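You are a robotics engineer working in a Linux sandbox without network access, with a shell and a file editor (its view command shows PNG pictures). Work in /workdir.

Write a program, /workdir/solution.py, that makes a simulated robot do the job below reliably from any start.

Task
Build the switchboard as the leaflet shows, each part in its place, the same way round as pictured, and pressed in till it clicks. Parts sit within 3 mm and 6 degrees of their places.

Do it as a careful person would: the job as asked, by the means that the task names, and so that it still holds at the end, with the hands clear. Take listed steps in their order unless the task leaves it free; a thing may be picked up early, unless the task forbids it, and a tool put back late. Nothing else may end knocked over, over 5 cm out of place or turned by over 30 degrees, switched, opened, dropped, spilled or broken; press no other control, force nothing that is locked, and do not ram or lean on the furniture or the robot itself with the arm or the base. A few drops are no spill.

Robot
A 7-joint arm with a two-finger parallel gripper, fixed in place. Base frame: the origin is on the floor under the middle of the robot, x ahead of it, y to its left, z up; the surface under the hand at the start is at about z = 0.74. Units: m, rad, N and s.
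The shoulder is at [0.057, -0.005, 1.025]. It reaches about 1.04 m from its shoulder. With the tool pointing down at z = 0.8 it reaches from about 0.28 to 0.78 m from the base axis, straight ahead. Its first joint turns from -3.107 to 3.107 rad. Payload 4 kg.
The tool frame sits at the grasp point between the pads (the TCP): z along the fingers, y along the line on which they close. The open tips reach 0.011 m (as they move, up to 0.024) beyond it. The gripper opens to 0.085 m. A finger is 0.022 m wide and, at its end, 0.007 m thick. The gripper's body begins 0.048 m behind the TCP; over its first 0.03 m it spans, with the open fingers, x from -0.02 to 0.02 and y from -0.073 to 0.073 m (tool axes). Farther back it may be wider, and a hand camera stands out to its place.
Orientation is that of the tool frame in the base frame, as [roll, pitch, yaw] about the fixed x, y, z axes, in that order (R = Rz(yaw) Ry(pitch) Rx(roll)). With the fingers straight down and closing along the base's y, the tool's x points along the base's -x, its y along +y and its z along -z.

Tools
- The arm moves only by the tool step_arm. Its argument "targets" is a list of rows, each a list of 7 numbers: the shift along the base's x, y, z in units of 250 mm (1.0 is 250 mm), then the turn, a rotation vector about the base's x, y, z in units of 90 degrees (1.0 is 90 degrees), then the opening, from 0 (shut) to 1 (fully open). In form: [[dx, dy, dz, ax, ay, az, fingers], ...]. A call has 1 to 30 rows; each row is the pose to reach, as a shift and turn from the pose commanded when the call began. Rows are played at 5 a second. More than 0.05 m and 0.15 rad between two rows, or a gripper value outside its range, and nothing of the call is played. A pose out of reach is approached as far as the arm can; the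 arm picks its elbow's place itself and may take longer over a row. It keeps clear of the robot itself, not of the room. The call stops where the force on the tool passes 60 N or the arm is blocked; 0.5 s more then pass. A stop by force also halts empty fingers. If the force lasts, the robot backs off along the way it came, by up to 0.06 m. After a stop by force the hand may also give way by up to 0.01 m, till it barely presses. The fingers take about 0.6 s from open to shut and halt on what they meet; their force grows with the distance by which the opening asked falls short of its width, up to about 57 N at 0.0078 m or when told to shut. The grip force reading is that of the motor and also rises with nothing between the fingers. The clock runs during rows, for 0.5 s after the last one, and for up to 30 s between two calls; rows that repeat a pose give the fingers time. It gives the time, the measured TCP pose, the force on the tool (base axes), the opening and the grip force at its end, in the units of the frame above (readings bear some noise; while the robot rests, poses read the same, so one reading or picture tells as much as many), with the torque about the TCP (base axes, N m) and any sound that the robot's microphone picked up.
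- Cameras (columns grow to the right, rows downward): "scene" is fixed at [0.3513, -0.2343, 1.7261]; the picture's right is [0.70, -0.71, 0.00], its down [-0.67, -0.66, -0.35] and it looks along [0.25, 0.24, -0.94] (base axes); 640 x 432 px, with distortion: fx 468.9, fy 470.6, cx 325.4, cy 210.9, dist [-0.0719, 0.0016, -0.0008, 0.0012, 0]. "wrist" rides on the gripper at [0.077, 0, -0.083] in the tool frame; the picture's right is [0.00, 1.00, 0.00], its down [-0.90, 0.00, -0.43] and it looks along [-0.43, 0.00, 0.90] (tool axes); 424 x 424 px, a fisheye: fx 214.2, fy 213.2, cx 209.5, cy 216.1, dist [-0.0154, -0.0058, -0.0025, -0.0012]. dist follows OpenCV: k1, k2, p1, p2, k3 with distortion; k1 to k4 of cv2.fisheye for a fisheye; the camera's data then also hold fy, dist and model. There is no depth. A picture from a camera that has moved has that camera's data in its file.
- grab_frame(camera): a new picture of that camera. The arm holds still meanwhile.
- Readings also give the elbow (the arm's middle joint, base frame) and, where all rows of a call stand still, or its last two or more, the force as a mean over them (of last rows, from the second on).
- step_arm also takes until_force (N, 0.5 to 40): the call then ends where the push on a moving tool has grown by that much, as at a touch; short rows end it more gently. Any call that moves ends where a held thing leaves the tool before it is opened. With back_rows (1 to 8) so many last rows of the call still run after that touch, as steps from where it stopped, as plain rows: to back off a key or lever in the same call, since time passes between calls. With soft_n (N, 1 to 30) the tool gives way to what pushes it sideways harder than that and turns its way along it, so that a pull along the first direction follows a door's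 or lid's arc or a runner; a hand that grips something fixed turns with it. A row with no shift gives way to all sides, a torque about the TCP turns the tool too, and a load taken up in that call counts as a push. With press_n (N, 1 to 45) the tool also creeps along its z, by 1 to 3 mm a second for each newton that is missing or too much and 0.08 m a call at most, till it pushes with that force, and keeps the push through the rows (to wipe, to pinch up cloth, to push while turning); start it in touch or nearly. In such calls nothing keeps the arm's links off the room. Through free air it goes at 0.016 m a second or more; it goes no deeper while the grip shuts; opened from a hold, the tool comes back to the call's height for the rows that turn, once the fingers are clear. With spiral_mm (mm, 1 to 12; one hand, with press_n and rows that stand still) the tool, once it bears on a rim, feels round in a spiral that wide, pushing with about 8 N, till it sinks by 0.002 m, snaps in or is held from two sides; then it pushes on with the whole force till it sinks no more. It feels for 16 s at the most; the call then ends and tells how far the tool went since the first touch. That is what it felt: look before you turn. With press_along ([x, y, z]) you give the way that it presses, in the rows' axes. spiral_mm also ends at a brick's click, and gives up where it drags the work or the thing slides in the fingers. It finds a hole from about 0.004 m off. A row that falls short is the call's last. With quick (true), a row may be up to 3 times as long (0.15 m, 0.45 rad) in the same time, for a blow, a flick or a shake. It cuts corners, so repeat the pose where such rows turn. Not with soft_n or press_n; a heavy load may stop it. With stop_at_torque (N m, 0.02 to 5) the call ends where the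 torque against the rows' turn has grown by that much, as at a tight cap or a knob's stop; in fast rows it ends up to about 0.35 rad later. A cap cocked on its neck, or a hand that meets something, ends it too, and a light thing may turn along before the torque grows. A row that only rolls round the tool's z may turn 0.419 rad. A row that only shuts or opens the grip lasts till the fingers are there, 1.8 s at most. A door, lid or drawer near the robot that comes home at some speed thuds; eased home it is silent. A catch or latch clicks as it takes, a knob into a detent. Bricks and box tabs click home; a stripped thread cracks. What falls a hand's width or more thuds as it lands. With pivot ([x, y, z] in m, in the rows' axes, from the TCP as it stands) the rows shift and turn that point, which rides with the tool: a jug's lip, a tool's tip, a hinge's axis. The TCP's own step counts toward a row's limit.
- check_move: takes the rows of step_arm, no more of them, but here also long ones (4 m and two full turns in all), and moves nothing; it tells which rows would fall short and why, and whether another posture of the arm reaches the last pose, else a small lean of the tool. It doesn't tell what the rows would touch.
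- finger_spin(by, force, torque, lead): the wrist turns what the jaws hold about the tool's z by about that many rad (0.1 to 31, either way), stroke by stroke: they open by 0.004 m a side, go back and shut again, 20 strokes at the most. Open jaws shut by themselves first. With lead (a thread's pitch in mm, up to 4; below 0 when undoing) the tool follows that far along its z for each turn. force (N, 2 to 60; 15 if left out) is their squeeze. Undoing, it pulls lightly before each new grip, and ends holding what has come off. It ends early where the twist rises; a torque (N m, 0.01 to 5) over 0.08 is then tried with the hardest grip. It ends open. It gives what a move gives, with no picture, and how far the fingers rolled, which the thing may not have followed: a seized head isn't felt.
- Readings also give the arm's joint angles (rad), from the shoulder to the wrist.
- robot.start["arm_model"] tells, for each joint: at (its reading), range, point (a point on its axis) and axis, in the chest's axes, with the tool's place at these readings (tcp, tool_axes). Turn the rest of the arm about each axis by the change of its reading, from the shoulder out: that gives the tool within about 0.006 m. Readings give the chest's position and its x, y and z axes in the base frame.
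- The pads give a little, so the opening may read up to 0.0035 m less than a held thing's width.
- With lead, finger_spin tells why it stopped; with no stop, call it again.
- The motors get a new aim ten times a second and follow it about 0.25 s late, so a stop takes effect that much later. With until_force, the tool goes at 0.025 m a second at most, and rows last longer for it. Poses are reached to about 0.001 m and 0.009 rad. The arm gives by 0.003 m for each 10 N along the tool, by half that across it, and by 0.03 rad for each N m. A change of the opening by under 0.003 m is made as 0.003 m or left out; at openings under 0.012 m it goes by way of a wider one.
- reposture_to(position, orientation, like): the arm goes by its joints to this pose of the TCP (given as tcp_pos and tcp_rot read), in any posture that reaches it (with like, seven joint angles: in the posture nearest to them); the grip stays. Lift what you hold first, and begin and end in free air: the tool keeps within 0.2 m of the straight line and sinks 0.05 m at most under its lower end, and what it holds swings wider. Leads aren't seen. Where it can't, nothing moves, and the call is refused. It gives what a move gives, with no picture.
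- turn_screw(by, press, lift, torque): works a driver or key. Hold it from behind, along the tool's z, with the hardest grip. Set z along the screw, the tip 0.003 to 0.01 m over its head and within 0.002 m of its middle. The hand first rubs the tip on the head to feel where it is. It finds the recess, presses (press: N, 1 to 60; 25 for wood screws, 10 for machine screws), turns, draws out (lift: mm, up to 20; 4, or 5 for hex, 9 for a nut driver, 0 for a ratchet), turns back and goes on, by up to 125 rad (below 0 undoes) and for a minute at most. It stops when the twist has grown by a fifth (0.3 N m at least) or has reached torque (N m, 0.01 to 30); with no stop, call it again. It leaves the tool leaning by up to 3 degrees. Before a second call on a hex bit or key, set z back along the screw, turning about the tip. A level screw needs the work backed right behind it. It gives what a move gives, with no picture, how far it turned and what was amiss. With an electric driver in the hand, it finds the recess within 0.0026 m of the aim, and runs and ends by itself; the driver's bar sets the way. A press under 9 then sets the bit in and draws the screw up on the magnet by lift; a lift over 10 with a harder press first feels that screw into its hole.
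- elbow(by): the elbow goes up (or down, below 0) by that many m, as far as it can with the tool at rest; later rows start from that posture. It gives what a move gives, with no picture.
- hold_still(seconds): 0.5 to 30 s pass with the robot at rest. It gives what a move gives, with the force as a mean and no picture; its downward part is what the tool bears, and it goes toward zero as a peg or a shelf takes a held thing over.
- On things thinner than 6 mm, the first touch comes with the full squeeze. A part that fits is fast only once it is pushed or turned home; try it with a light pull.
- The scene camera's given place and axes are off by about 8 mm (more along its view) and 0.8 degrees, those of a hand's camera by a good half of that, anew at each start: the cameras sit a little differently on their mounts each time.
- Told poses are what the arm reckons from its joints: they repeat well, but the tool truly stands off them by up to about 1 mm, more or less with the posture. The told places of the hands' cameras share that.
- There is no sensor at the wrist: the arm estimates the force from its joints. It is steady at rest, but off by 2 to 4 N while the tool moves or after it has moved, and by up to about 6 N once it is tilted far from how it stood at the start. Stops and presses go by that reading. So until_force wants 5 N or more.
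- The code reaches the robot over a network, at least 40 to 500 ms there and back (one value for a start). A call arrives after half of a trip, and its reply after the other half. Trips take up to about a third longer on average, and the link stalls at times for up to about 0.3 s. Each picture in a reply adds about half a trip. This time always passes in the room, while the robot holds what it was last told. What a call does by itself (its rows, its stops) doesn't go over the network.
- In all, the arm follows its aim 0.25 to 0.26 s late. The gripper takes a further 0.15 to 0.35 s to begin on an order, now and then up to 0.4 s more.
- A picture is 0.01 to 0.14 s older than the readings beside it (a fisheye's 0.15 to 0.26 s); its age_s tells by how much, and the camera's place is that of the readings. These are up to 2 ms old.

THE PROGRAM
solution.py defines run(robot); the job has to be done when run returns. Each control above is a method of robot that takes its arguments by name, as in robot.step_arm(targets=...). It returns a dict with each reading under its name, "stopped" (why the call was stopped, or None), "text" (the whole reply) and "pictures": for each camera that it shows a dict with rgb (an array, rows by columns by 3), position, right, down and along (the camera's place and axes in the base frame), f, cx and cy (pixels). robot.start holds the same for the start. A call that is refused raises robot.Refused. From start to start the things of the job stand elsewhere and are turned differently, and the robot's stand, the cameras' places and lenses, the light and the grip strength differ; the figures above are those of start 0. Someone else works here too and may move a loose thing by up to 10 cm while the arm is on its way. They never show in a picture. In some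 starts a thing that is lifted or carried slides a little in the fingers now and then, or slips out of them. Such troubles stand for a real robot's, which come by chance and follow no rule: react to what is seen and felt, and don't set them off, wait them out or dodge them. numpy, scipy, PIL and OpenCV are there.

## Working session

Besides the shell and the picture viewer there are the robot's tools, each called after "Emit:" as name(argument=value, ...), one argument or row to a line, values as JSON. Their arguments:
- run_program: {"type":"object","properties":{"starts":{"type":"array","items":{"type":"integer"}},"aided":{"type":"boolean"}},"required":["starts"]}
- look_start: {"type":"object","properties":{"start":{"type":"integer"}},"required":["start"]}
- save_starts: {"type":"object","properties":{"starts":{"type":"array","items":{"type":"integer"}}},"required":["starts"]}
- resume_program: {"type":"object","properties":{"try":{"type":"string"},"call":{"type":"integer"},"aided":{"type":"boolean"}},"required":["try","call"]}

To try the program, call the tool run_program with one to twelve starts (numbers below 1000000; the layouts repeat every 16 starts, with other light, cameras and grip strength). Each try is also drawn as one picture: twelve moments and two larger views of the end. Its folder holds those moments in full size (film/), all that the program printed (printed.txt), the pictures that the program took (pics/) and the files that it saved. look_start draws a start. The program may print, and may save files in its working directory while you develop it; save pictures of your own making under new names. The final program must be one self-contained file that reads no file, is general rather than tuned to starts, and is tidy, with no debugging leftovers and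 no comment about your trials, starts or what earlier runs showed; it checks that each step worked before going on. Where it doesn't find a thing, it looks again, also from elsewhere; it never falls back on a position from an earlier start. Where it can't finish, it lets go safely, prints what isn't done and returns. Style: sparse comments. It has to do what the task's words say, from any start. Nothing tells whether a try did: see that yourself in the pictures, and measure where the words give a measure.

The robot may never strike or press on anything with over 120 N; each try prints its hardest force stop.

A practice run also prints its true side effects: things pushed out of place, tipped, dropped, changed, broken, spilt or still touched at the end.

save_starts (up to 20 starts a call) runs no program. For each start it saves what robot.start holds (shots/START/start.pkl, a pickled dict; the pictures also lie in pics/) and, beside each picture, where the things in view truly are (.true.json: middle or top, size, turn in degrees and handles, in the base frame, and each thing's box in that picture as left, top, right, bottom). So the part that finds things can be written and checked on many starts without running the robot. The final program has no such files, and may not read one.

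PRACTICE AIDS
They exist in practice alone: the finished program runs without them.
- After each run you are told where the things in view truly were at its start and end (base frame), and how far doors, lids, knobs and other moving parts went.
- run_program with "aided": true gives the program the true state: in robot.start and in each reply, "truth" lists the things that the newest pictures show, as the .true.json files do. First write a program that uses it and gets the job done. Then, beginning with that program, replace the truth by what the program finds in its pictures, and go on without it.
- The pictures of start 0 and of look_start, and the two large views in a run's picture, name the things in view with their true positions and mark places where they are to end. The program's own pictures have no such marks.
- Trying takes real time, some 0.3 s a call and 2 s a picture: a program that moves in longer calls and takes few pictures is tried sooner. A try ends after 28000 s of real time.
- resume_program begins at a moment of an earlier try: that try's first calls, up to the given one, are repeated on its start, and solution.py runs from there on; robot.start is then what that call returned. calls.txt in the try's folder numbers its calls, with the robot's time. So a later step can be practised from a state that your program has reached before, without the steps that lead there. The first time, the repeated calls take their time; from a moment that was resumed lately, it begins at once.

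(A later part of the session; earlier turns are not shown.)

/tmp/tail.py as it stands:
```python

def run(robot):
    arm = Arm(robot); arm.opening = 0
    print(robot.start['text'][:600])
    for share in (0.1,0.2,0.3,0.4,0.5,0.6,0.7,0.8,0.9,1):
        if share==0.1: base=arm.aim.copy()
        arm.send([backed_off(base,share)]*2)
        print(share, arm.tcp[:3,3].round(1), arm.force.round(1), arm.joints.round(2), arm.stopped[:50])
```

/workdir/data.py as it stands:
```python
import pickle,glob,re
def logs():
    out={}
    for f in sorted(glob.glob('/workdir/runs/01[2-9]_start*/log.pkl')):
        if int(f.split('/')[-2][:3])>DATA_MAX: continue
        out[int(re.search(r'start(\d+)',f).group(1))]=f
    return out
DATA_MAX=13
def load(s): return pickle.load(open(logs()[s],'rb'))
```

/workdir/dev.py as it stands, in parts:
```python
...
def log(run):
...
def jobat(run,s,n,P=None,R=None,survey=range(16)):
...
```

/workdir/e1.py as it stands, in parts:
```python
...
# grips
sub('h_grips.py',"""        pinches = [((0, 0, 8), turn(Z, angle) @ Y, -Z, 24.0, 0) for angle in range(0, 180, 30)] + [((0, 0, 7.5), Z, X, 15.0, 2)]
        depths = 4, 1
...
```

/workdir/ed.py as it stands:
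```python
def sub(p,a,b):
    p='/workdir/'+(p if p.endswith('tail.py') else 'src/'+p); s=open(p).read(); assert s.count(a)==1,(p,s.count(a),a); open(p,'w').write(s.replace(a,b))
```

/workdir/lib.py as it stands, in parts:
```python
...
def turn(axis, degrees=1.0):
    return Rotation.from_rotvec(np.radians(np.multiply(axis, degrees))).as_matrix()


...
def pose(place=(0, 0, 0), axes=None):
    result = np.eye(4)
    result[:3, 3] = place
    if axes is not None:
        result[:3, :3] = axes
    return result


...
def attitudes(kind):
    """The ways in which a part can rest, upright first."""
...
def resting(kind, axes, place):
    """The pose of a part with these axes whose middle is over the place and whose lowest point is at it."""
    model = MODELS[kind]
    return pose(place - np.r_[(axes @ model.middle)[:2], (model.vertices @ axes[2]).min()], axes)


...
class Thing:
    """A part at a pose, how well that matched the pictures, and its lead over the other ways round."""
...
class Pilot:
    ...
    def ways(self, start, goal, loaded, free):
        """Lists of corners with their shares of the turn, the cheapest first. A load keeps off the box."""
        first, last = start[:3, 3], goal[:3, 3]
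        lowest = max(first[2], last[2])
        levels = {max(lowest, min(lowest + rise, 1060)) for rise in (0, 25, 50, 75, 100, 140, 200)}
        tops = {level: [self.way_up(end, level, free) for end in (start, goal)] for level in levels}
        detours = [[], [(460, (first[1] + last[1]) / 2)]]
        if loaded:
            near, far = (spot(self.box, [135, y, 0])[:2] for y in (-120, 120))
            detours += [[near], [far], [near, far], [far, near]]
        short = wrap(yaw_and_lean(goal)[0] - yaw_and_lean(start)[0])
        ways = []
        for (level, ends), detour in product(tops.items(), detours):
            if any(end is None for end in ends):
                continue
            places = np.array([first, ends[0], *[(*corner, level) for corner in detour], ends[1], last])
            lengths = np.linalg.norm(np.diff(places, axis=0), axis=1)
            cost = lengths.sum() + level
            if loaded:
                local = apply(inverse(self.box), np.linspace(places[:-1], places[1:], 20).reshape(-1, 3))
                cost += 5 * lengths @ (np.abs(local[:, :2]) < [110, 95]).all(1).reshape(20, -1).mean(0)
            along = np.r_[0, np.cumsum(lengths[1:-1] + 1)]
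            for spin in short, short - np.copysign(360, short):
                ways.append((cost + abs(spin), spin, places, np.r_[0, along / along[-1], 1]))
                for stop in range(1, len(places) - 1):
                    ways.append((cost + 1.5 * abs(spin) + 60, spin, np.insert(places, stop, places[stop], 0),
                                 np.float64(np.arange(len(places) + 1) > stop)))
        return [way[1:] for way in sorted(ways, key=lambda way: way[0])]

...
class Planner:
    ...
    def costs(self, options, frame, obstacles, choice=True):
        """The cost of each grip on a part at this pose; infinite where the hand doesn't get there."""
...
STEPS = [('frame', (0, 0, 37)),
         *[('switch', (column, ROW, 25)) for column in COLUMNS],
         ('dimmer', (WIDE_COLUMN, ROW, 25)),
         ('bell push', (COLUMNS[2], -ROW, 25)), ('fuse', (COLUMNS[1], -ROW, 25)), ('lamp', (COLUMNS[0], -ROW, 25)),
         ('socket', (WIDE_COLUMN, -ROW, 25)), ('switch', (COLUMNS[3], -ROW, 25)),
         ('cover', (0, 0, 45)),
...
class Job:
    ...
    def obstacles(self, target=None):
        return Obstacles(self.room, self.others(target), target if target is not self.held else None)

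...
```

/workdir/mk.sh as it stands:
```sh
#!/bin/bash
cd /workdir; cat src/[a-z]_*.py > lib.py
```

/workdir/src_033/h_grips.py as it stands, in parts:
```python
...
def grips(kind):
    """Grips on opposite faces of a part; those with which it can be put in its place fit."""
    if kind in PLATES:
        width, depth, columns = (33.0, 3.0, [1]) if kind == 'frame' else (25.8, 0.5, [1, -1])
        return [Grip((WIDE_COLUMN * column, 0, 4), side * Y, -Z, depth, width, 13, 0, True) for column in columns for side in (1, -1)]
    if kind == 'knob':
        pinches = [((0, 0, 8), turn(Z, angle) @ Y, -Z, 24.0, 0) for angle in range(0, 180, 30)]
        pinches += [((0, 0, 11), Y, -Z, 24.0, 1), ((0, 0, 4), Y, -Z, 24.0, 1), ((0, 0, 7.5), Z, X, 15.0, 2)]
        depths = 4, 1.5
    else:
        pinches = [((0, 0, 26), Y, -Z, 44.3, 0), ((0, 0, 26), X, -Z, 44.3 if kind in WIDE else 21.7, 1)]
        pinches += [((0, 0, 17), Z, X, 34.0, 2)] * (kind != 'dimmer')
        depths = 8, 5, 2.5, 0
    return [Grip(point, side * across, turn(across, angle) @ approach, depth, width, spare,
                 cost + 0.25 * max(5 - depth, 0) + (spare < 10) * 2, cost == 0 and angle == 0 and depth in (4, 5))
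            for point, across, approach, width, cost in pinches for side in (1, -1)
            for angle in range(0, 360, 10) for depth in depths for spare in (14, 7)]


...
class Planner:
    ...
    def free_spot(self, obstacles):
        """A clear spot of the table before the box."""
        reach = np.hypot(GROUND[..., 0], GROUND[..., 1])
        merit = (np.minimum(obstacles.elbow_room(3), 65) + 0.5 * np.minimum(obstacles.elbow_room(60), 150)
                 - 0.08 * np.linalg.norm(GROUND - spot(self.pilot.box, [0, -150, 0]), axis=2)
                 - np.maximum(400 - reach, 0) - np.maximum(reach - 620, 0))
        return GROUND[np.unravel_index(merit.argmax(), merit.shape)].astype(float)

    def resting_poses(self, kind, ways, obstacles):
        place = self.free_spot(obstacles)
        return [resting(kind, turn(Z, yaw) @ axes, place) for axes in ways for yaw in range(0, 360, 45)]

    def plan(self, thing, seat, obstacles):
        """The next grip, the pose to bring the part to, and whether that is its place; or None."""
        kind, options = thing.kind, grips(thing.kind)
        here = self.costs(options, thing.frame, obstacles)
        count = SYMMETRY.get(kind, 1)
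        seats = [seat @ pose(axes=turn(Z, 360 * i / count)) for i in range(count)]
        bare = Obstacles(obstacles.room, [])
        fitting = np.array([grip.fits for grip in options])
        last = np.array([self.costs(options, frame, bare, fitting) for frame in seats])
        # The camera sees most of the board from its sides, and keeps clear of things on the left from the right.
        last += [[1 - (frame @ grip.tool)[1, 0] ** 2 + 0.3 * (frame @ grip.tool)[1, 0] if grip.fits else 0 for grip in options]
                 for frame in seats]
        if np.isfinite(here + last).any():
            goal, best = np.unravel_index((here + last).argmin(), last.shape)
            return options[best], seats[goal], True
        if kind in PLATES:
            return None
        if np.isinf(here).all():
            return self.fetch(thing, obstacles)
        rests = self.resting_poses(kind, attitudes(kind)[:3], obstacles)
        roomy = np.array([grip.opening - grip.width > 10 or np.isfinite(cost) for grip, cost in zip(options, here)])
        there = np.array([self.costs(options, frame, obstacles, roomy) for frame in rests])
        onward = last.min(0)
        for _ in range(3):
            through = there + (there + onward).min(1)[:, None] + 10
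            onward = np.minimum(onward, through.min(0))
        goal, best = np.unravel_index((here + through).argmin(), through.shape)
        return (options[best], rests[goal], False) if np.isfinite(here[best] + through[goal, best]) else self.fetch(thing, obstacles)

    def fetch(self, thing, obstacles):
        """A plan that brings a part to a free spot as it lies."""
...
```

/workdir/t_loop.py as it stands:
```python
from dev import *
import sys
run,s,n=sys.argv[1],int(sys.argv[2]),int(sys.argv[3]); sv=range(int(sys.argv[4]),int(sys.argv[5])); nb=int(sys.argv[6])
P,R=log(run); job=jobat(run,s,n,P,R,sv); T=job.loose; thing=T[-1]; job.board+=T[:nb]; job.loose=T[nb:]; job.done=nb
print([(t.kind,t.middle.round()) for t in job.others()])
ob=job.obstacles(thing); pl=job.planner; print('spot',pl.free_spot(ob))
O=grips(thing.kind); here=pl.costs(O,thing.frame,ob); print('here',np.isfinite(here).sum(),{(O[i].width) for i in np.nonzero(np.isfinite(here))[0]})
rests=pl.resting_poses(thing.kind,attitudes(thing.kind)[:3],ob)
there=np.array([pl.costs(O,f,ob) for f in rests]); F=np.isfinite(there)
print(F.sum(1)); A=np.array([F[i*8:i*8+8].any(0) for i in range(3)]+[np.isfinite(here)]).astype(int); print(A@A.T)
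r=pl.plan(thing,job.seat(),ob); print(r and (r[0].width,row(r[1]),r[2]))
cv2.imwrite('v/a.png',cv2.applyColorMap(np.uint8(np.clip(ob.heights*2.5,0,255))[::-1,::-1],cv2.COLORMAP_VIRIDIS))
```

View /workdir/runs/036_start1000/film.png

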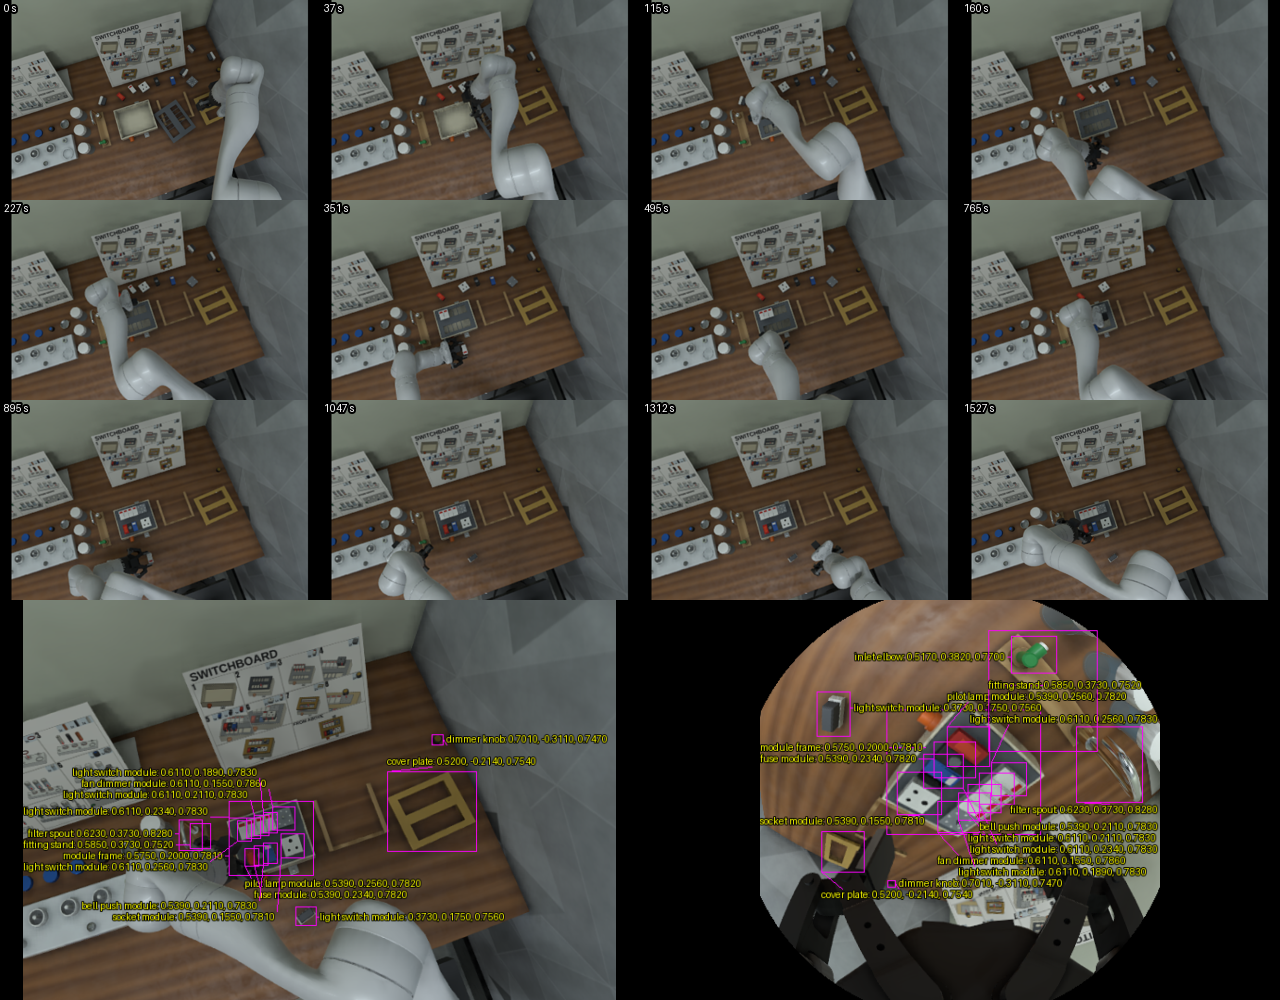

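```bash
cd /workdir; python t_loop.py 036_start1000 8 104 85 103 10 2>&1 | tail -20; grep -n "pic 8[0-9] \|pic 10[0-9] " runs/036_start1000/trace.txt | cut -c1-160 | tail -8; grep -h "choose" runs/0[23]*/trace.txt | grep -o "<[a-z ]* \[[^>]*up\[[^]]*, -[01]\.[0-9]*\][^>]*> <grip[^>]*>" | grep -v ", -0\.[0-4][0-9]*\] yaw" | head -30
```

```text
[('box', array([575., 201., 763.])), ('frame', array([575., 201., 782.])), ('switch', array([611., 257., 783.])), ('switch', array([611., 234., 783.])), ('switch', array([611., 212., 783.])), ('switch', array([611., 189., 783.])), ('dimmer', array([611., 155., 787.])), ('bell push', array([539., 212., 783.])), ('fuse', array([539., 234., 783.])), ('lamp', array([539., 257., 783.])), ('socket', array([539., 156., 782.])), ('cover', array([ 520., -214.,  755.])), ('knob', array([ 701., -311.,  748.])), ('switch', array([364.,  98., 757.]))]
spot [374. 176. 740.]
here 116 {44.3, 21.7}
[278 272 276 272 278 272 276 272 130 140 158 174 144 148 166 166 144 148 166 166 130 140 158 174]
[[352  18  18   0]
 [ 18 184   0   0]
 [ 18   0 184   0]
 [  0   0   0 116]]
(44.3, array([ 374.  ,  176.  ,  774.96,   28.25, -177.77,   -0.  ]), False)
417: 864.5  refit <switch [871.5, -215.8, 750.6] up[1.0, 0.0, 0.07] yaw -73 m 0.00>   -> True <switch [870.9, -215.8, 750.6] up[1.0, 0.0, 0.07] yaw -71 m 0.80> 
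424: 879.5  refit <switch [774.3, -241.7, 750.6] up[1.0, 0.0, 0.07] yaw -71 m 0.00>   -> True <switch [771.0, -240.6, 750.6] up[1.0, 0.0, 0.07] yaw -72 m 0.85> 
426: 883.2  refit <switch [771.0, -240.6, 750.6] up[1.0, 0.0, 0.07] yaw -72 m 0.00>   -> True <switch [770.3, -240.5, 750.6] up[1.0, 0.0, 0.07] yaw -72 m 0.87> 
436: 905.3  refit <switch [374.0, 176.0, 757.5] up[0.0, 0.0, 1.0] yaw 90 m 0.00>   -> True <switch [375.0, 173.7, 757.5] up[0.0, 0.0, 1.0] yaw 90 m 0.83> pic 83
438: 909.2  refit <switch [375.0, 173.7, 757.5] up[0.0, 0.0, 1.0] yaw 90 m 0.00>   -> True <switch [375.4, 173.1, 757.5] up[0.0, 0.0, 1.0] yaw 90 m 0.67> pic 84
485: 998.1  refit <switch [363.4, 98.1, 757.5] up[0.0, 0.0, -1.0] yaw -162 m 0.00>   -> True <switch [364.6, 98.6, 757.5] up[0.0, 0.0, -1.0] yaw -159 m 0.74> pi
487:1001.9  refit <switch [364.6, 98.6, 757.5] up[0.0, 0.0, -1.0] yaw -159 m 0.00>   -> True <switch [363.8, 98.0, 757.5] up[0.0, 0.0, -1.0] yaw -162 m 0.76> pi
<knob [798.3, -418.6, 747.5] up[0.0, 0.0, -1.0] yaw -42 m 0.76> <grip y w24.0 o38.0 c1.9>
<knob [313.2, 127.8, 747.5] up[0.0, 0.0, -1.0] yaw 127 m 0.87> <grip y w24.0 o38.0 c1.9>
<switch [363.4, 98.1, 757.5] up[0.0, 0.0, -1.0] yaw -162 m 0.77> <grip y w44.3 o58.3 c0.0>
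```

```bash
cd /workdir; cat > t_att.py <<'EOF'
from dev import *
import sys
run,s,n=sys.argv[1],int(sys.argv[2]),int(sys.argv[3])
P,R=log(run); job=jobat(run,s,n,P,R); T=job.loose; job.loose=[t for t in T if t.kind=='cover']; job.board+=[Thing('frame',job.board[0].frame@pose((0,0,37)))]
pl=job.planner; ob=job.obstacles(); place=pl.free_spot(ob); print(place)
for kind in ('switch','lamp','fuse','dimmer','socket','knob'):
    seat=job.board[0].frame@pose(dict(STEPS[::-1])[kind])
    A=attitudes(kind)+([turn(Y,153),turn(X,153),turn(Z,45)@turn(X,160)@turn(Z,-45)] if kind=='dimmer' else [])
    for i,axes in enumerate(A):
        out=[]
        for yaw in (10,100,200,300):
            t=Thing(kind,resting(kind,turn(Z,yaw)@axes,place)); seq=''
            for k in range(6):
                r=pl.plan(t,seat,ob)
                if r is None: seq+='X'; break
                if r[2]: seq+='+'; break
                seq+=f'{r[0].width:.0f}/{r[0].cost:.1f}>{np.argmax([a[2]@r[1][2,:3] for a in attitudes(kind)])} '; t.frame=r[1]
            out.append(seq)
        print(kind,i,out,flush=True)
EOF
time python t_att.py 036_start1000 8 104 > o1.txt; grep X o1.txt
python - <<'EOF'
from ed import sub
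sub('h_grips.py','''        pinches += [((0, 0, 17), Z, X, 34.0, 2)] * (kind != 'dimmer')
''','''        pinches += [((0, 0, 22), Y, -Z, 44.3, 2)] + [((0, 0, 17), Z, X, 34.0, 2)] * (kind != 'dimmer')
''')
EOF
./mk.sh; time python t_att.py 036_start1000 8 104 > o2.txt; cat o2.txt
```

```text
switch 5 ['X', '44/1.2>2 44/0.0>2 44/0.6>0 +', 'X', '44/1.2>1 44/0.0>1 44/0.6>0 +']
lamp 5 ['X', 'X', 'X', 'X']
fuse 5 ['X', 'X', 'X', 'X']
dimmer 3 ['44/1.0>0 +', '44/1.0>0 +', '44/1.0>0 +', 'X']
dimmer 4 ['44/1.0>0 +', 'X', '44/3.0>0 +', '44/1.0>0 +']
dimmer 5 ['X', '44/0.0>2 44/0.0>2 44/0.0>0 +', 'X', '44/0.0>1 44/0.0>1 44/0.0>0 +']
dimmer 7 ['X', 'X', 'X', 'X']
socket 5 ['X', 'X', 'X', 'X']
Still running in the background as job /tmp/bash_jobs.1000/98573bc4be19 (pid 10555).
real	5m17.374s
user	5m17.210s
sys	0m0.648s
```

```bash
cd /workdir; cat o2.txt
```

```text
[422. 202. 740.]
switch 0 ['+', '+', '+', '+']
switch 1 ['44/0.6>0 +', '44/0.6>0 +', '44/0.0>1 44/0.6>0 +', '44/0.0>1 44/0.6>0 +']
switch 2 ['44/0.0>2 44/0.6>0 +', '44/0.0>2 44/0.6>0 +', '44/0.0>2 44/0.6>0 +', '44/0.6>0 +']
switch 3 ['22/1.0>0 +', '22/1.0>0 +', '22/1.0>0 +', '34/3.2>1 44/0.6>0 +']
switch 4 ['22/1.0>0 +', '34/3.2>2 44/0.6>0 +', '22/1.0>0 +', '22/1.0>0 +']
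switch 5 ['X', '44/1.2>2 44/0.0>2 44/0.6>0 +', 'X', '44/1.2>1 44/0.0>1 44/0.6>0 +']
lamp 0 ['+', '+', '+', '+']
lamp 1 ['44/0.6>0 +', '44/0.6>0 +', '44/0.0>1 44/0.6>0 +', '44/0.0>1 44/0.6>0 +']
lamp 2 ['44/0.0>2 44/0.6>0 +', '44/0.0>2 44/0.6>0 +', '44/0.0>2 44/0.6>0 +', '44/0.6>0 +']
lamp 3 ['22/1.0>0 +', '22/1.0>0 +', '22/1.0>0 +', '34/3.2>1 44/0.6>0 +']
lamp 4 ['22/1.0>0 +', '34/3.2>2 44/0.6>0 +', '22/1.0>0 +', '22/1.0>0 +']
lamp 5 ['X', '44/3.2>2 44/0.0>2 44/0.6>0 +', 'X', '44/3.2>1 44/0.0>1 44/0.6>0 +']
fuse 0 ['+', '+', '+', '+']
fuse 1 ['44/0.6>0 +', '44/0.6>0 +', '44/0.0>1 44/0.6>0 +', '44/0.0>1 44/0.6>0 +']
fuse 2 ['44/0.0>2 44/0.6>0 +', '44/0.0>2 44/0.6>0 +', '44/0.0>2 44/0.6>0 +', '44/0.6>0 +']
fuse 3 ['22/1.0>0 +', '22/1.0>0 +', '22/1.0>0 +', '34/3.2>1 44/0.6>0 +']
fuse 4 ['22/1.0>0 +', '34/3.2>2 44/0.6>0 +', '22/1.0>0 +', '22/1.0>0 +']
fuse 5 ['X', '44/3.2>2 44/0.0>2 44/0.6>0 +', 'X', '44/3.2>1 44/0.0>1 44/0.6>0 +']
dimmer 0 ['+', '+', '+', '+']
dimmer 1 ['44/0.0>0 +', '44/0.0>0 +', '44/0.0>1 44/0.0>0 +', '44/0.0>1 44/0.0>0 +']
dimmer 2 ['44/0.0>2 44/0.0>0 +', '44/1.2>0 +', '44/0.0>0 +', '44/0.0>0 +']
dimmer 3 ['44/1.0>0 +', '44/1.0>0 +', '44/1.0>0 +', 'X']
dimmer 4 ['44/1.0>0 +', 'X', '44/3.0>0 +', '44/1.0>0 +']
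dimmer 5 ['X', '44/0.0>2 44/0.0>2 44/0.0>0 +', 'X', '44/0.0>1 44/0.0>1 44/0.0>0 +']
dimmer 6 ['44/0.0>1 44/0.6>0 +', '44/0.0>1 44/0.0>0 +', '44/0.0>1 44/2.0>0 +', '44/0.0>1 44/0.0>1 44/0.0>0 +']
dimmer 7 ['X', 'X', 'X', 'X']
dimmer 8 ['44/3.2>1 44/0.6>0 +', '44/0.6>1 44/0.0>1 44/0.0>0 +', '44/1.2>1 44/0.0>0 +', '44/0.6>1 44/0.0>1 44/0.0>0 +']
socket 0 ['+', '+', '+', '+']
socket 1 ['44/0.0>0 +', '44/0.0>0 +', '44/0.0>1 44/0.0>0 +', '44/0.0>1 44/0.0>0 +']
socket 2 ['44/0.0>2 44/0.0>0 +', '44/1.2>0 +', '44/0.0>0 +', '44/0.0>0 +']
socket 3 ['44/1.0>0 +', '44/1.0>0 +', '44/1.0>0 +', '34/2.0>1 44/0.0>0 +']
socket 4 ['44/1.0>0 +', '34/2.0>2 44/0.0>0 +', '44/3.6>0 +', '44/1.0>0 +']
socket 5 ['X', '44/3.2>2 44/0.0>2 44/0.0>0 +', 'X', '44/3.2>1 44/0.0>1 44/0.0>0 +']
knob 0 ['+', '+', '+', '+']
knob 1 ['24/0.2>1 24/1.9>0 +', '24/1.9>0 +', '24/0.2>1 24/1.9>0 +', '24/0.2>1 24/1.9>0 +']
knob 2 ['24/0.2>2 24/1.9>1 24/1.9>0 +', '24/3.9>1 24/1.9>0 +', '24/0.2>2 24/1.9>1 24/1.9>0 +', '24/1.9>1 24/1.9>0 +']
```

```bash
cd /workdir; python - <<'EOF'
from ed import sub
sub('h_grips.py','''        rests = self.resting_poses(kind, attitudes(kind)[:3], obstacles)
        roomy''','''        ways = [*attitudes(kind)[:5], thing.frame[:3, :3]]
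        return (self.regrip(kind, ways[:3], here, last.min(0), obstacles) or self.fetch(thing, obstacles)
                or self.regrip(kind, ways, here, last.min(0), obstacles))

    def regrip(self, kind, ways, here, onward, obstacles):
        """The first move of the cheapest chain through these attitudes, from each grip's cost now and at the end."""
        options, rests = grips(kind), self.resting_poses(kind, ways, obstacles)
        roomy''')
sub('h_grips.py','''        onward = last.min(0)
''','')
sub('h_grips.py','''if np.isfinite(here[best] + through[goal, best]) else self.fetch(thing, obstacles)''','''if np.isfinite(here[best] + through[goal, best]) else None''')
EOF
./mk.sh; sed -n '/def plan/,/def drag/p' src/h_grips.py
sed -i "s/for kind in ('switch','lamp','fuse','dimmer','socket','knob'):/for kind in sys.argv[4].split(','):/; s/    for i,axes in enumerate(A):/    for i,axes in list(enumerate(A))[3:]:/" t_att.py
(python t_att.py 036_start1000 8 104 dimmer > o1.txt &  python t_att.py 036_start1000 8 104 switch,lamp,socket > o2.txt; wait); cat o1.txt o2.txt
```

```text
    def plan(self, thing, seat, obstacles):
        """The next grip, the pose to bring the part to, and whether that is its place; or None."""
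        kind, options = thing.kind, grips(thing.kind)
        here = self.costs(options, thing.frame, obstacles)
        count = SYMMETRY.get(kind, 1)
        seats = [seat @ pose(axes=turn(Z, 360 * i / count)) for i in range(count)]
        bare = Obstacles(obstacles.room, [])
        fitting = np.array([grip.fits for grip in options])
        last = np.array([self.costs(options, frame, bare, fitting) for frame in seats])
        # The camera sees most of the board from its sides, and keeps clear of things on the left from the right.
        last += [[1 - (frame @ grip.tool)[1, 0] ** 2 + 0.3 * (frame @ grip.tool)[1, 0] if grip.fits else 0 for grip in options]
                 for frame in seats]
        if np.isfinite(here + last).any():
            goal, best = np.unravel_index((here + last).argmin(), last.shape)
            return options[best], seats[goal], True
        if kind in PLATES:
            return None
        if np.isinf(here).all():
            return self.fetch(thing, obstacles)
        ways = [*attitudes(kind)[:5], thing.frame[:3, :3]]
        return (self.regrip(kind, ways[:3], here, last.min(0), obstacles) or self.fetch(thing, obstacles)
                or self.regrip(kind, ways, here, last.min(0), obstacles))

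    def regrip(self, kind, ways, here, onward, obstacles):
        """The first move of the cheapest chain through these attitudes, from each grip's cost now and at the end."""
        options, rests = grips(kind), self.resting_poses(kind, ways, obstacles)
        roomy = np.array([grip.opening - grip.width > 10 or np.isfinite(cost) for grip, cost in zip(options, here)])
        there = np.array([self.costs(options, frame, obstacles, roomy) for frame in rests])
        for _ in range(3):
            through = there + (there + onward).min(1)[:, None] + 10
            onward = np.minimum(onward, through.min(0))
        goal, best = np.unravel_index((here + through).argmin(), through.shape)
        return (options[best], rests[goal], False) if np.isfinite(here[best] + through[goal, best]) else None

    def fetch(self, thing, obstacles):
        """A plan that brings a part to a free spot as it lies."""
        if np.linalg.norm((self.free_spot(obstacles) - thing.middle)[:2]) < 20:
            return None
        options = grips(thing.kind) + skew_grips(thing)
        here = self.costs(options, thing.frame, obstacles)
        rests = self.resting_poses(thing.kind, [thing.frame[:3, :3]], obstacles)
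        total = here + [self.costs(options, frame, obstacles, here < here.min() + 2) for frame in rests]
        goal, best = np.unravel_index(total.argmin(), total.shape)
        plan = (options[best], rests[goal], False) if np.isfinite(total.min()) else None
        return plan if plan and here[best] < 12 else self.drag(thing, obstacles) or plan

    def drag(self, thing, obstacles):
[422. 202. 740.]
dimmer 3 ['44/1.0>0 +', '44/1.0>0 +', '44/1.0>0 +', '44/1.0>3 44/1.0>0 +']
dimmer 4 ['44/1.0>0 +', '44/1.0>4 44/1.0>0 +', '44/3.0>0 +', '44/1.0>0 +']
dimmer 5 ['44/1.0>4 44/3.6>0 +', '44/0.0>2 44/0.0>2 44/0.0>0 +', '44/1.0>3 44/3.6>0 +', '44/0.0>1 44/0.0>1 44/0.0>0 +']
dimmer 6 ['44/0.0>1 44/0.6>0 +', '44/0.0>1 44/0.0>0 +', '44/0.0>1 44/2.0>0 +', '44/0.0>1 44/0.0>1 44/0.0>0 +']
dimmer 7 ['44/1.0>5 44/1.0>3 44/1.0>0 +', '44/2.2>3 44/1.0>0 +', '44/1.0>3 44/1.0>0 +', '44/1.0>5 44/1.0>3 44/1.0>0 +']
dimmer 8 ['44/3.2>1 44/0.6>0 +', '44/0.6>1 44/0.0>1 44/0.0>0 +', '44/1.2>1 44/0.0>0 +', '44/0.6>1 44/0.0>1 44/0.0>0 +']
[422. 202. 740.]
switch 3 ['22/1.0>0 +', '22/1.0>0 +', '22/1.0>0 +', '34/3.2>1 44/0.6>0 +']
switch 4 ['22/1.0>0 +', '34/3.2>2 44/0.6>0 +', '22/1.0>0 +', '22/1.0>0 +']
switch 5 ['X', '44/1.2>2 44/0.0>2 44/0.6>0 +', 'X', '44/1.2>1 44/0.0>1 44/0.6>0 +']
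lamp 3 ['22/1.0>0 +', '22/1.0>0 +', '22/1.0>0 +', '34/3.2>1 44/0.6>0 +']
lamp 4 ['22/1.0>0 +', '34/3.2>2 44/0.6>0 +', '22/1.0>0 +', '22/1.0>0 +']
lamp 5 ['X', '44/3.2>2 44/0.0>2 44/0.6>0 +', 'X', '44/3.2>1 44/0.0>1 44/0.6>0 +']
socket 3 ['44/1.0>0 +', '44/1.0>0 +', '44/1.0>0 +', '34/2.0>1 44/0.0>0 +']
socket 4 ['44/1.0>0 +', '34/2.0>2 44/0.0>0 +', '44/3.6>0 +', '44/1.0>0 +']
socket 5 ['X', '44/3.2>2 44/0.0>2 44/0.0>0 +', 'X', '44/3.2>1 44/0.0>1 44/0.0>0 +']
```

```bash
cd /workdir; python - <<'EOF'
from ed import sub
sub('h_grips.py','''        for _ in range(3):
            through''','''        for _ in range(5):
            through''')
EOF
./mk.sh; sed -i "s/list(enumerate(A))\[3:\]/list(enumerate(A))[5:6]/; s/for yaw in (10,100,200,300)/for yaw in (10,45,200)/" t_att.py
(python t_att.py 036_start1000 8 104 switch,fuse > o1.txt &  python t_att.py 036_start76 12 60 lamp,socket > o2.txt; wait); cat o1.txt o2.txt; sed -n 436,446p runs/036_start1000/trace.txt | cut -c1-200; grep -n "grab_frame" runs/036_start1000/calls.txt | awk '$2>990 && $2<1020'; awk '$2>1005 && $2<1020' runs/036_start1000/calls.txt
```

```text
[422. 202. 740.]
switch 5 ['44/0.0>5 44/1.2>1 44/0.0>1 44/0.6>0 +', '44/0.0>5 44/1.2>1 44/0.0>1 44/0.6>0 +', '44/0.0>5 44/1.2>2 44/0.0>2 44/0.6>0 +']
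fuse 5 ['44/0.0>5 44/3.2>1 44/0.0>1 44/0.6>0 +', '44/0.0>5 44/3.2>1 44/0.0>1 44/0.6>0 +', '44/0.0>5 44/3.2>2 44/0.0>2 44/0.6>0 +']
[420. 102. 740.]
lamp 5 ['44/0.0>5 44/3.2>2 44/0.0>2 44/0.6>0 +', 'X', '44/0.0>5 44/3.2>1 44/0.0>1 44/0.6>0 +']
socket 5 ['44/0.6>5 44/5.2>2 44/0.0>0 +', 'X', '44/0.6>5 44/5.2>1 44/0.0>0 +']
 905.3  refit <switch [374.0, 176.0, 757.5] up[0.0, 0.0, 1.0] yaw 90 m 0.00>   -> True <switch [375.0, 173.7, 757.5] up[0.0, 0.0, 1.0] yaw 90 m 0.83> pic 83 TRUE d [-1.0, 0.3, 0.5] yaw 90.0 tilt 0 lea
 909.2  feel  [375.0,173.7,783.0 y-90 l0,0] -> False tcp [375.0,173.7,783.2 y-89 l-0,0] F [-2.0, 0.0, 3.0] w 58.0 clicks 0 q [0.3, 0.6, -0.3, 2.1, 0.4, 0.5, 0.7]  (0.0s)
 909.2  refit <switch [375.0, 173.7, 757.5] up[0.0, 0.0, 1.0] yaw 90 m 0.00>   -> True <switch [375.4, 173.1, 757.5] up[0.0, 0.0, 1.0] yaw 90 m 0.67> pic 84 TRUE d [-1.4, 0.9, 0.5] yaw 90.0 tilt 0 lea
 911.4  fingers  0 -> None tcp [375.1,173.6,783.6 y-90 l0,0] F [-1.0, -0.0, 2.0] w 44.4 clicks 0 q [0.3, 0.6, -0.3, 2.1, 0.4, 0.5, 0.7]  (0.0s)
 912.8 insert  [539.1,189.3,765.9 y-90 l-0,0] <grip y w44.3 o58.3 c0.0>
 915.4   ## stopped stopped in row 11: the held thing left the tool; the commanded pose is now the measured one
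 915.4  travel !! Trouble the part left the fingers
 915.4 insert !! Trouble the part left the fingers
 915.4 put_down 
 916.8  fingers  35.1 -> None tcp [425.5,178.1,856.6 y-145 l-0,-0] F [-2.0, 0.0, 1.0] w 35.6 clicks 0 q [0.3, 0.5, -0.2, 1.9, 0.1, 0.7, 0.0]  (0.0s)
 916.8 search 
513:513 998.2 s grab_frame
516:516 1002.0 s grab_frame
526:526 1019.2 s grab_frame
518 1005.7 s step_arm
519 1007.6 s step_arm
520 1008.6 s step_arm
521 1010.9 s step_arm
522 1012.3 s step_arm
523 1013.7 s step_arm
524 1017.5 s step_arm
525 1019.1 s step_arm
526 1019.2 s grab_frame
```

```bash
cd /workdir; cat > t_att2.py <<'EOF'
from dev import *
import sys
run,s,n=sys.argv[1],int(sys.argv[2]),int(sys.argv[3])
P,R=log(run); job=jobat(run,s,n,P,R); T=job.loose; job.loose=[t for t in T if t.kind=='cover']; job.board+=[Thing('frame',job.board[0].frame@pose((0,0,37)))]
pl=job.planner; ob=job.obstacles(); place=pl.free_spot(ob); print(place)
for kind in sys.argv[4].split(','):
    O=grips(kind)
    there=np.array([pl.costs(O,f,ob) for f in pl.resting_poses(kind,attitudes(kind)[1:5],ob)])
    ok=np.isfinite(there).any(0)
    for yaw in range(0,180,15):
        c=pl.costs(O,resting(kind,turn(Z,yaw)@turn(X,180),place),ob,ok)
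        I=np.nonzero(np.isfinite(c))[0]
        print(kind,yaw,len(I),[(O[i].width,round(O[i].cost,1),round(c[i],1),round(np.degrees(np.arccos(O[i].tool[2,2]))), np.isfinite(there[:,i]).reshape(4,8).sum(1).tolist()) for i in I[np.argsort(c[I])][:3]])
EOF
python t_att2.py 036_start76 12 60 lamp,socket | sed 's/np.float64//g'
```

```text
[420. 102. 740.]
lamp 0 0 []
lamp 15 0 []
lamp 30 0 []
lamp 45 0 []
lamp 60 0 []
lamp 75 0 []
lamp 90 1 [(44.3, 5.2, (9.8), 50, [0, 3, 0, 0])]
lamp 105 2 [(44.3, 3.2, (7.9), 50, [0, 1, 0, 0]), (44.3, 5.2, (9.9), 50, [0, 3, 0, 0])]
lamp 120 2 [(44.3, 3.2, (9.1), 50, [0, 1, 0, 0]), (44.3, 5.2, (11.1), 50, [0, 3, 0, 0])]
lamp 135 0 []
lamp 150 0 []
lamp 165 0 []
socket 0 0 []
socket 15 0 []
socket 30 0 []
socket 45 0 []
socket 60 1 [(44.3, 5.2, (10.4), 40, [1, 0, 0, 0])]
socket 75 1 [(44.3, 5.2, (7.7), 40, [1, 0, 0, 0])]
socket 90 2 [(44.3, 5.2, (7.7), 40, [1, 0, 0, 0]), (44.3, 5.2, (7.7), 40, [0, 1, 0, 0])]
socket 105 3 [(44.3, 5.2, (7.7), 40, [0, 1, 0, 0]), (44.3, 3.2, (7.9), 50, [0, 1, 0, 0]), (44.3, 5.2, (9.9), 50, [0, 3, 0, 0])]
socket 120 3 [(44.3, 5.2, (7.7), 40, [0, 1, 0, 0]), (44.3, 3.2, (9.1), 50, [0, 1, 0, 0]), (44.3, 5.2, (11.1), 50, [0, 3, 0, 0])]
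socket 135 1 [(44.3, 5.2, (7.7), 40, [0, 1, 0, 0])]
socket 150 1 [(44.3, 5.2, (7.7), 40, [0, 1, 0, 0])]
socket 165 0 []
```

```bash
cd /workdir; python - <<'EOF'
from ed import sub
sub('h_grips.py','''        pinches += [((0, 0, 22), Y, -Z, 44.3, 2)] + [((0, 0, 17), Z, X, 34.0, 2)] * (kind != 'dimmer')
''','''        pinches += [((0, 0, 17), Z, X, 34.0, 2)] * (kind != 'dimmer')
        # Only the cap's lower edge is far enough from the table to tip a module that lies on its face.
        pinches += [((0, 0, 21), Y, turn(Y, 45) @ Z, 44.3, 2)]
''')
sub('h_grips.py','ways = [*attitudes(kind)[:5], thing.frame[:3, :3]]','ways = [*attitudes(kind), thing.frame[:3, :3]]')
EOF
./mk.sh; python t_att2.py 036_start76 12 60 lamp,socket | sed 's/np.float64//g'; python t_att2.py 036_start1006 14 60 lamp | sed 's/np.float64//g'
```

```text
[420. 102. 740.]
lamp 0 0 []
lamp 15 0 []
lamp 30 0 []
lamp 45 0 []
lamp 60 0 []
lamp 75 1 [(44.3, 5.2, (8.2), 45, [1, 0, 0, 0])]
lamp 90 2 [(44.3, 5.2, (8.2), 45, [0, 1, 0, 0]), (44.3, 5.2, (8.2), 45, [1, 0, 0, 0])]
lamp 105 5 [(44.3, 5.2, (8.2), 45, [0, 1, 0, 0]), (44.3, 3.2, (8.6), 55, [0, 1, 0, 0]), (44.3, 2.6, (8.8), 55, [0, 1, 0, 0])]
lamp 120 5 [(44.3, 5.2, (8.2), 45, [0, 1, 0, 0]), (44.3, 2.6, (9.2), 55, [0, 1, 0, 0]), (44.3, 3.2, (9.8), 55, [0, 1, 0, 0])]
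lamp 135 1 [(44.3, 5.2, (8.2), 45, [0, 1, 0, 0])]
lamp 150 1 [(44.3, 5.2, (8.2), 45, [0, 1, 0, 0])]
lamp 165 0 []
socket 0 0 []
socket 15 0 []
socket 30 0 []
socket 45 0 []
socket 60 0 []
socket 75 2 [(44.3, 4.6, (7.6), 45, [2, 0, 0, 0]), (44.3, 5.2, (8.2), 45, [2, 0, 0, 0])]
socket 90 6 [(44.3, 4.6, (7.6), 45, [0, 2, 0, 0]), (44.3, 5.2, (8.2), 45, [0, 2, 0, 0]), (44.3, 5.2, (8.2), 45, [2, 0, 0, 0])]
socket 105 8 [(44.3, 2.6, (6.6), 45, [0, 1, 0, 0]), (44.3, 3.2, (7.3), 45, [0, 1, 0, 0]), (44.3, 4.6, (7.6), 45, [0, 2, 0, 0])]
socket 120 8 [(44.3, 4.6, (7.6), 45, [0, 2, 0, 0]), (44.3, 2.6, (7.8), 45, [0, 1, 0, 0]), (44.3, 5.2, (8.2), 45, [0, 2, 0, 0])]
socket 135 2 [(44.3, 4.6, (7.6), 45, [0, 2, 0, 0]), (44.3, 5.2, (8.2), 45, [0, 2, 0, 0])]
socket 150 2 [(44.3, 4.6, (7.6), 45, [0, 2, 0, 0]), (44.3, 5.2, (8.2), 45, [0, 2, 0, 0])]
socket 165 0 []
[420. 250. 740.]
lamp 0 2 [(44.3, 3.2, (6.2), 45, [1, 0, 0, 0]), (44.3, 5.2, (8.2), 45, [2, 0, 0, 0])]
lamp 15 0 []
lamp 30 0 []
lamp 45 0 []
lamp 60 0 []
lamp 75 0 []
lamp 90 1 [(44.3, 5.2, (8.2), 45, [0, 2, 0, 0])]
lamp 105 6 [(44.3, 3.2, (6.2), 45, [0, 1, 0, 0]), (44.3, 2.6, (7.4), 55, [0, 2, 0, 0]), (44.3, 3.2, (8.0), 55, [0, 2, 0, 0])]
lamp 120 6 [(44.3, 3.2, (6.2), 45, [0, 1, 0, 0]), (44.3, 2.6, (7.5), 55, [0, 2, 0, 0]), (44.3, 3.2, (8.1), 55, [0, 2, 0, 0])]
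lamp 135 6 [(44.3, 3.2, (6.2), 45, [0, 1, 0, 0]), (44.3, 2.6, (7.7), 55, [0, 2, 0, 0]), (44.3, 5.2, (8.2), 45, [0, 2, 0, 0])]
lamp 150 6 [(44.3, 3.2, (6.2), 45, [0, 1, 0, 0]), (44.3, 5.2, (8.2), 45, [0, 2, 0, 0]), (44.3, 2.6, (9.5), 55, [0, 2, 0, 0])]
lamp 165 2 [(44.3, 3.2, (6.2), 45, [0, 1, 0, 0]), (44.3, 5.2, (8.2), 45, [0, 2, 0, 0])]
```

```bash
cd /workdir; python - <<'EOF'
from ed import sub
sub('h_grips.py','''        return (self.regrip(kind, ways[:3], here, last.min(0), obstacles) or self.fetch(thing, obstacles)
                or self.regrip(kind, ways, here, last.min(0), obstacles))

    def regrip(self, kind, ways, here, onward, obstacles):''','''        return (self.regrip(kind, ways[:3], here, last.min(0), obstacles, 10) or self.fetch(thing, obstacles)
                or self.regrip(kind, ways, here, last.min(0), obstacles, 0))

    def regrip(self, kind, ways, here, onward, obstacles, spare):''')
sub('h_grips.py','grip.opening - grip.width > 10 or','grip.opening - grip.width > spare or')
EOF
./mk.sh; sed -i "s/for yaw in (10,45,200)/for yaw in (0,45,70)/" t_att.py
(python t_att.py 036_start1006 14 60 lamp,socket > o1.txt &  python t_att.py 036_start76 12 60 lamp,socket > o2.txt; wait); cat o1.txt o2.txt; python mk_resume.py 036_start1000 10; python -m py_compile solution.py
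```

```text
[420. 250. 740.]
lamp 5 ['44/3.2>1 44/0.0>1 44/0.6>0 +', '44/0.0>5 44/2.6>2 44/0.6>0 +', '44/0.0>5 44/2.6>2 44/0.6>0 +']
socket 5 ['44/4.6>1 44/0.0>0 +', '44/0.6>5 44/2.6>1 44/0.0>0 +', '44/0.6>5 44/2.6>1 44/0.0>0 +']
[420. 102. 740.]
lamp 5 ['44/0.0>5 44/5.2>1 44/2.6>0 +', '44/0.0>5 44/5.2>1 44/2.6>0 +', '44/5.2>1 44/2.6>0 +']
socket 5 ['44/0.6>5 44/4.6>1 44/0.0>0 +', '44/0.6>5 44/4.6>1 44/0.0>0 +', '44/4.6>1 44/0.0>0 +']
Traceback (most recent call last):
  File "/workdir/mk_resume.py", line 28, in <module>
    src=src.replace("model = start['arm_model']",f"model = start.get('arm_model') or {__import__('cam').start(int(run.split('start')[1]))['arm_model']!r}")
                                                                                      ~~~~~~~~~~~~~~~~~~~~~~~^^^^^^^^^^^^^^^^^^^^^^^^^^^^
  File "/workdir/cam.py", line 37, in start
    def start(s): return pickle.load(open(f'/workdir/shots/{s}/start.pkl','rb'))
                                     ~~~~^^^^^^^^^^^^^^^^^^^^^^^^^^^^^^^^^^^^^^
FileNotFoundError: [Errno 2] No such file or directory: '/workdir/shots/1000/start.pkl'
```

Emit:
resume_program(
  try="036_start1000",
  call=523,
  aided=true,
)

```text
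start 1000: the program ran to its end; ended at 1014 s after 0 calls; force stops 0; side effects: none; picture: runs/037_start1000/film.png
truly, at the start (base frame, m): module frame middle [0.51, 0.015, 0.752], turned -164.0 degrees; light switch module middle [0.727, 0.337, 0.751], turned -122.0 degrees; light switch module middle [0.736, 0.171, 0.757], turned -70.0 degrees; light switch module middle [0.745, -0.122, 0.751], turned 37.0 degrees; light switch module middle [0.871, -0.216, 0.751], turned -73.0 degrees; fan dimmer module middle [0.675, -0.141, 0.761], turned -154.0 degrees; pilot lamp module middle [0.715, 0.238, 0.757], turned -59.0 degrees; fuse module middle [0.736, 0.036, 0.757], turned -87.0 degrees; bell push module middle [0.713, -0.045, 0.757], turned -93.0 degrees; light switch module middle [0.788, -0.302, 0.751], turned 94.0 degrees; socket module middle [0.727, 0.109, 0.756], turned -72.0 degrees; dimmer knob middle [0.701, -0.311, 0.747], turned 6.0 degrees; cover plate middle [0.52, -0.214, 0.754], turned -85.0 degrees; plate rest middle [0.52, -0.214, 0.745], turned -85.0 degrees; plate rest middle [0.572, -0.01, 0.745], turned -90.0 degrees
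truly, at the end (base frame, m): module frame middle [0.575, 0.2, 0.781], turned -90.0 degrees; light switch module middle [0.611, 0.211, 0.783], turned -90.0 degrees; light switch module middle [0.611, 0.234, 0.783], turned -90.0 degrees; light switch module middle [0.611, 0.256, 0.783], turned -90.0 degrees; light switch module middle [0.373, 0.175, 0.756], turned -162.0 degrees; fan dimmer module middle [0.611, 0.155, 0.786], turned 90.0 degrees; pilot lamp module middle [0.539, 0.256, 0.782], turned 90.0 degrees; fuse module middle [0.539, 0.234, 0.782], turned -90.0 degrees; bell push module middle [0.539, 0.211, 0.783], turned -90.0 degrees; light switch module middle [0.611, 0.189, 0.783], turned -90.0 degrees; socket module middle [0.539, 0.155, 0.781], turned -90.0 degrees; dimmer knob middle [0.701, -0.311, 0.747], turned 6.0 degrees; cover plate middle [0.52, -0.214, 0.754], turned -85.0 degrees; inlet elbow middle [0.517, 0.382, 0.77], turned -90.0 degrees; plate rest middle [0.572, -0.01, 0.745], turned -90.0 degrees; fitting stand middle [0.585, 0.373, 0.752], turned -90.0 degrees
Traceback (most recent call last):
  File "solution.py", line 1983, in run1
    try: run0(robot)
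         ~~~~^^^^^^^
  File "solution.py", line 1883, in run
    job = Job(robot)
  File "solution.py", line 1510, in __init__
    self.mount = Mount(robot.start['pictures']['wrist'], self.arm.tcp)
                       ~~~~~~~~~~~~~~~~~~~~~~~^^^^^^^^^
KeyError: 'wrist'

robot 1014s real 0s cpu 2s pics None rss 103
```

```bash
cd /workdir; sed -i "s/start(int(run.split('start')\[1\]))/start(int(run.split('start')[1])%16)/" mk_resume.py; python mk_resume.py 036_start1000 10 && python -m py_compile solution.py && grep -c _prepare solution.py
```

```text
2
```

Emit:
resume_program(
  try="036_start1000",
  call=523,
  aided=true,
)

```text
start 1000: the program ran to its end; ended at 1526 s after 254 calls; force stops 0; side effects: none; picture: runs/038_start1000/film.png
truly, at the start (base frame, m): module frame middle [0.51, 0.015, 0.752], turned -164.0 degrees; light switch module middle [0.727, 0.337, 0.751], turned -122.0 degrees; light switch module middle [0.736, 0.171, 0.757], turned -70.0 degrees; light switch module middle [0.745, -0.122, 0.751], turned 37.0 degrees; light switch module middle [0.871, -0.216, 0.751], turned -73.0 degrees; fan dimmer module middle [0.675, -0.141, 0.761], turned -154.0 degrees; pilot lamp module middle [0.715, 0.238, 0.757], turned -59.0 degrees; fuse module middle [0.736, 0.036, 0.757], turned -87.0 degrees; bell push module middle [0.713, -0.045, 0.757], turned -93.0 degrees; light switch module middle [0.788, -0.302, 0.751], turned 94.0 degrees; socket module middle [0.727, 0.109, 0.756], turned -72.0 degrees; dimmer knob middle [0.701, -0.311, 0.747], turned 6.0 degrees; cover plate middle [0.52, -0.214, 0.754], turned -85.0 degrees; plate rest middle [0.52, -0.214, 0.745], turned -85.0 degrees; plate rest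 middle [0.572, -0.01, 0.745], turned -90.0 degrees
truly, at the end (base frame, m): module frame middle [0.575, 0.2, 0.781], turned -90.0 degrees; light switch module middle [0.611, 0.211, 0.783], turned -90.0 degrees; light switch module middle [0.611, 0.234, 0.783], turned -90.0 degrees; light switch module middle [0.611, 0.256, 0.783], turned -90.0 degrees; light switch module middle [0.539, 0.189, 0.783], turned -90.0 degrees; fan dimmer module middle [0.611, 0.155, 0.786], turned 90.0 degrees; pilot lamp module middle [0.539, 0.256, 0.782], turned 90.0 degrees; fuse module middle [0.539, 0.234, 0.782], turned -90.0 degrees; bell push module middle [0.539, 0.211, 0.783], turned -90.0 degrees; light switch module middle [0.611, 0.189, 0.783], turned -90.0 degrees; socket module middle [0.539, 0.155, 0.781], turned -90.0 degrees; dimmer knob middle [0.611, 0.155, 0.805], turned 140.0 degrees; cover plate middle [0.575, 0.2, 0.789], turned 90.0 degrees; plate rest middle [0.572, -0.01, 0.745], turned -90.0 degrees; plate rest middle [0.52, -0.214, 0.745], turned -85.0 degrees; inlet elbow middle [0.517, 0.382, 0.77], turned -90.0 degrees
trying again: the part left the fingers
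trying again: the part left the fingers
switch: clicked in
cover: clicked in
knob: clicked in
robot 1526s real 470s cpu 93s pics 67 rss 266
```

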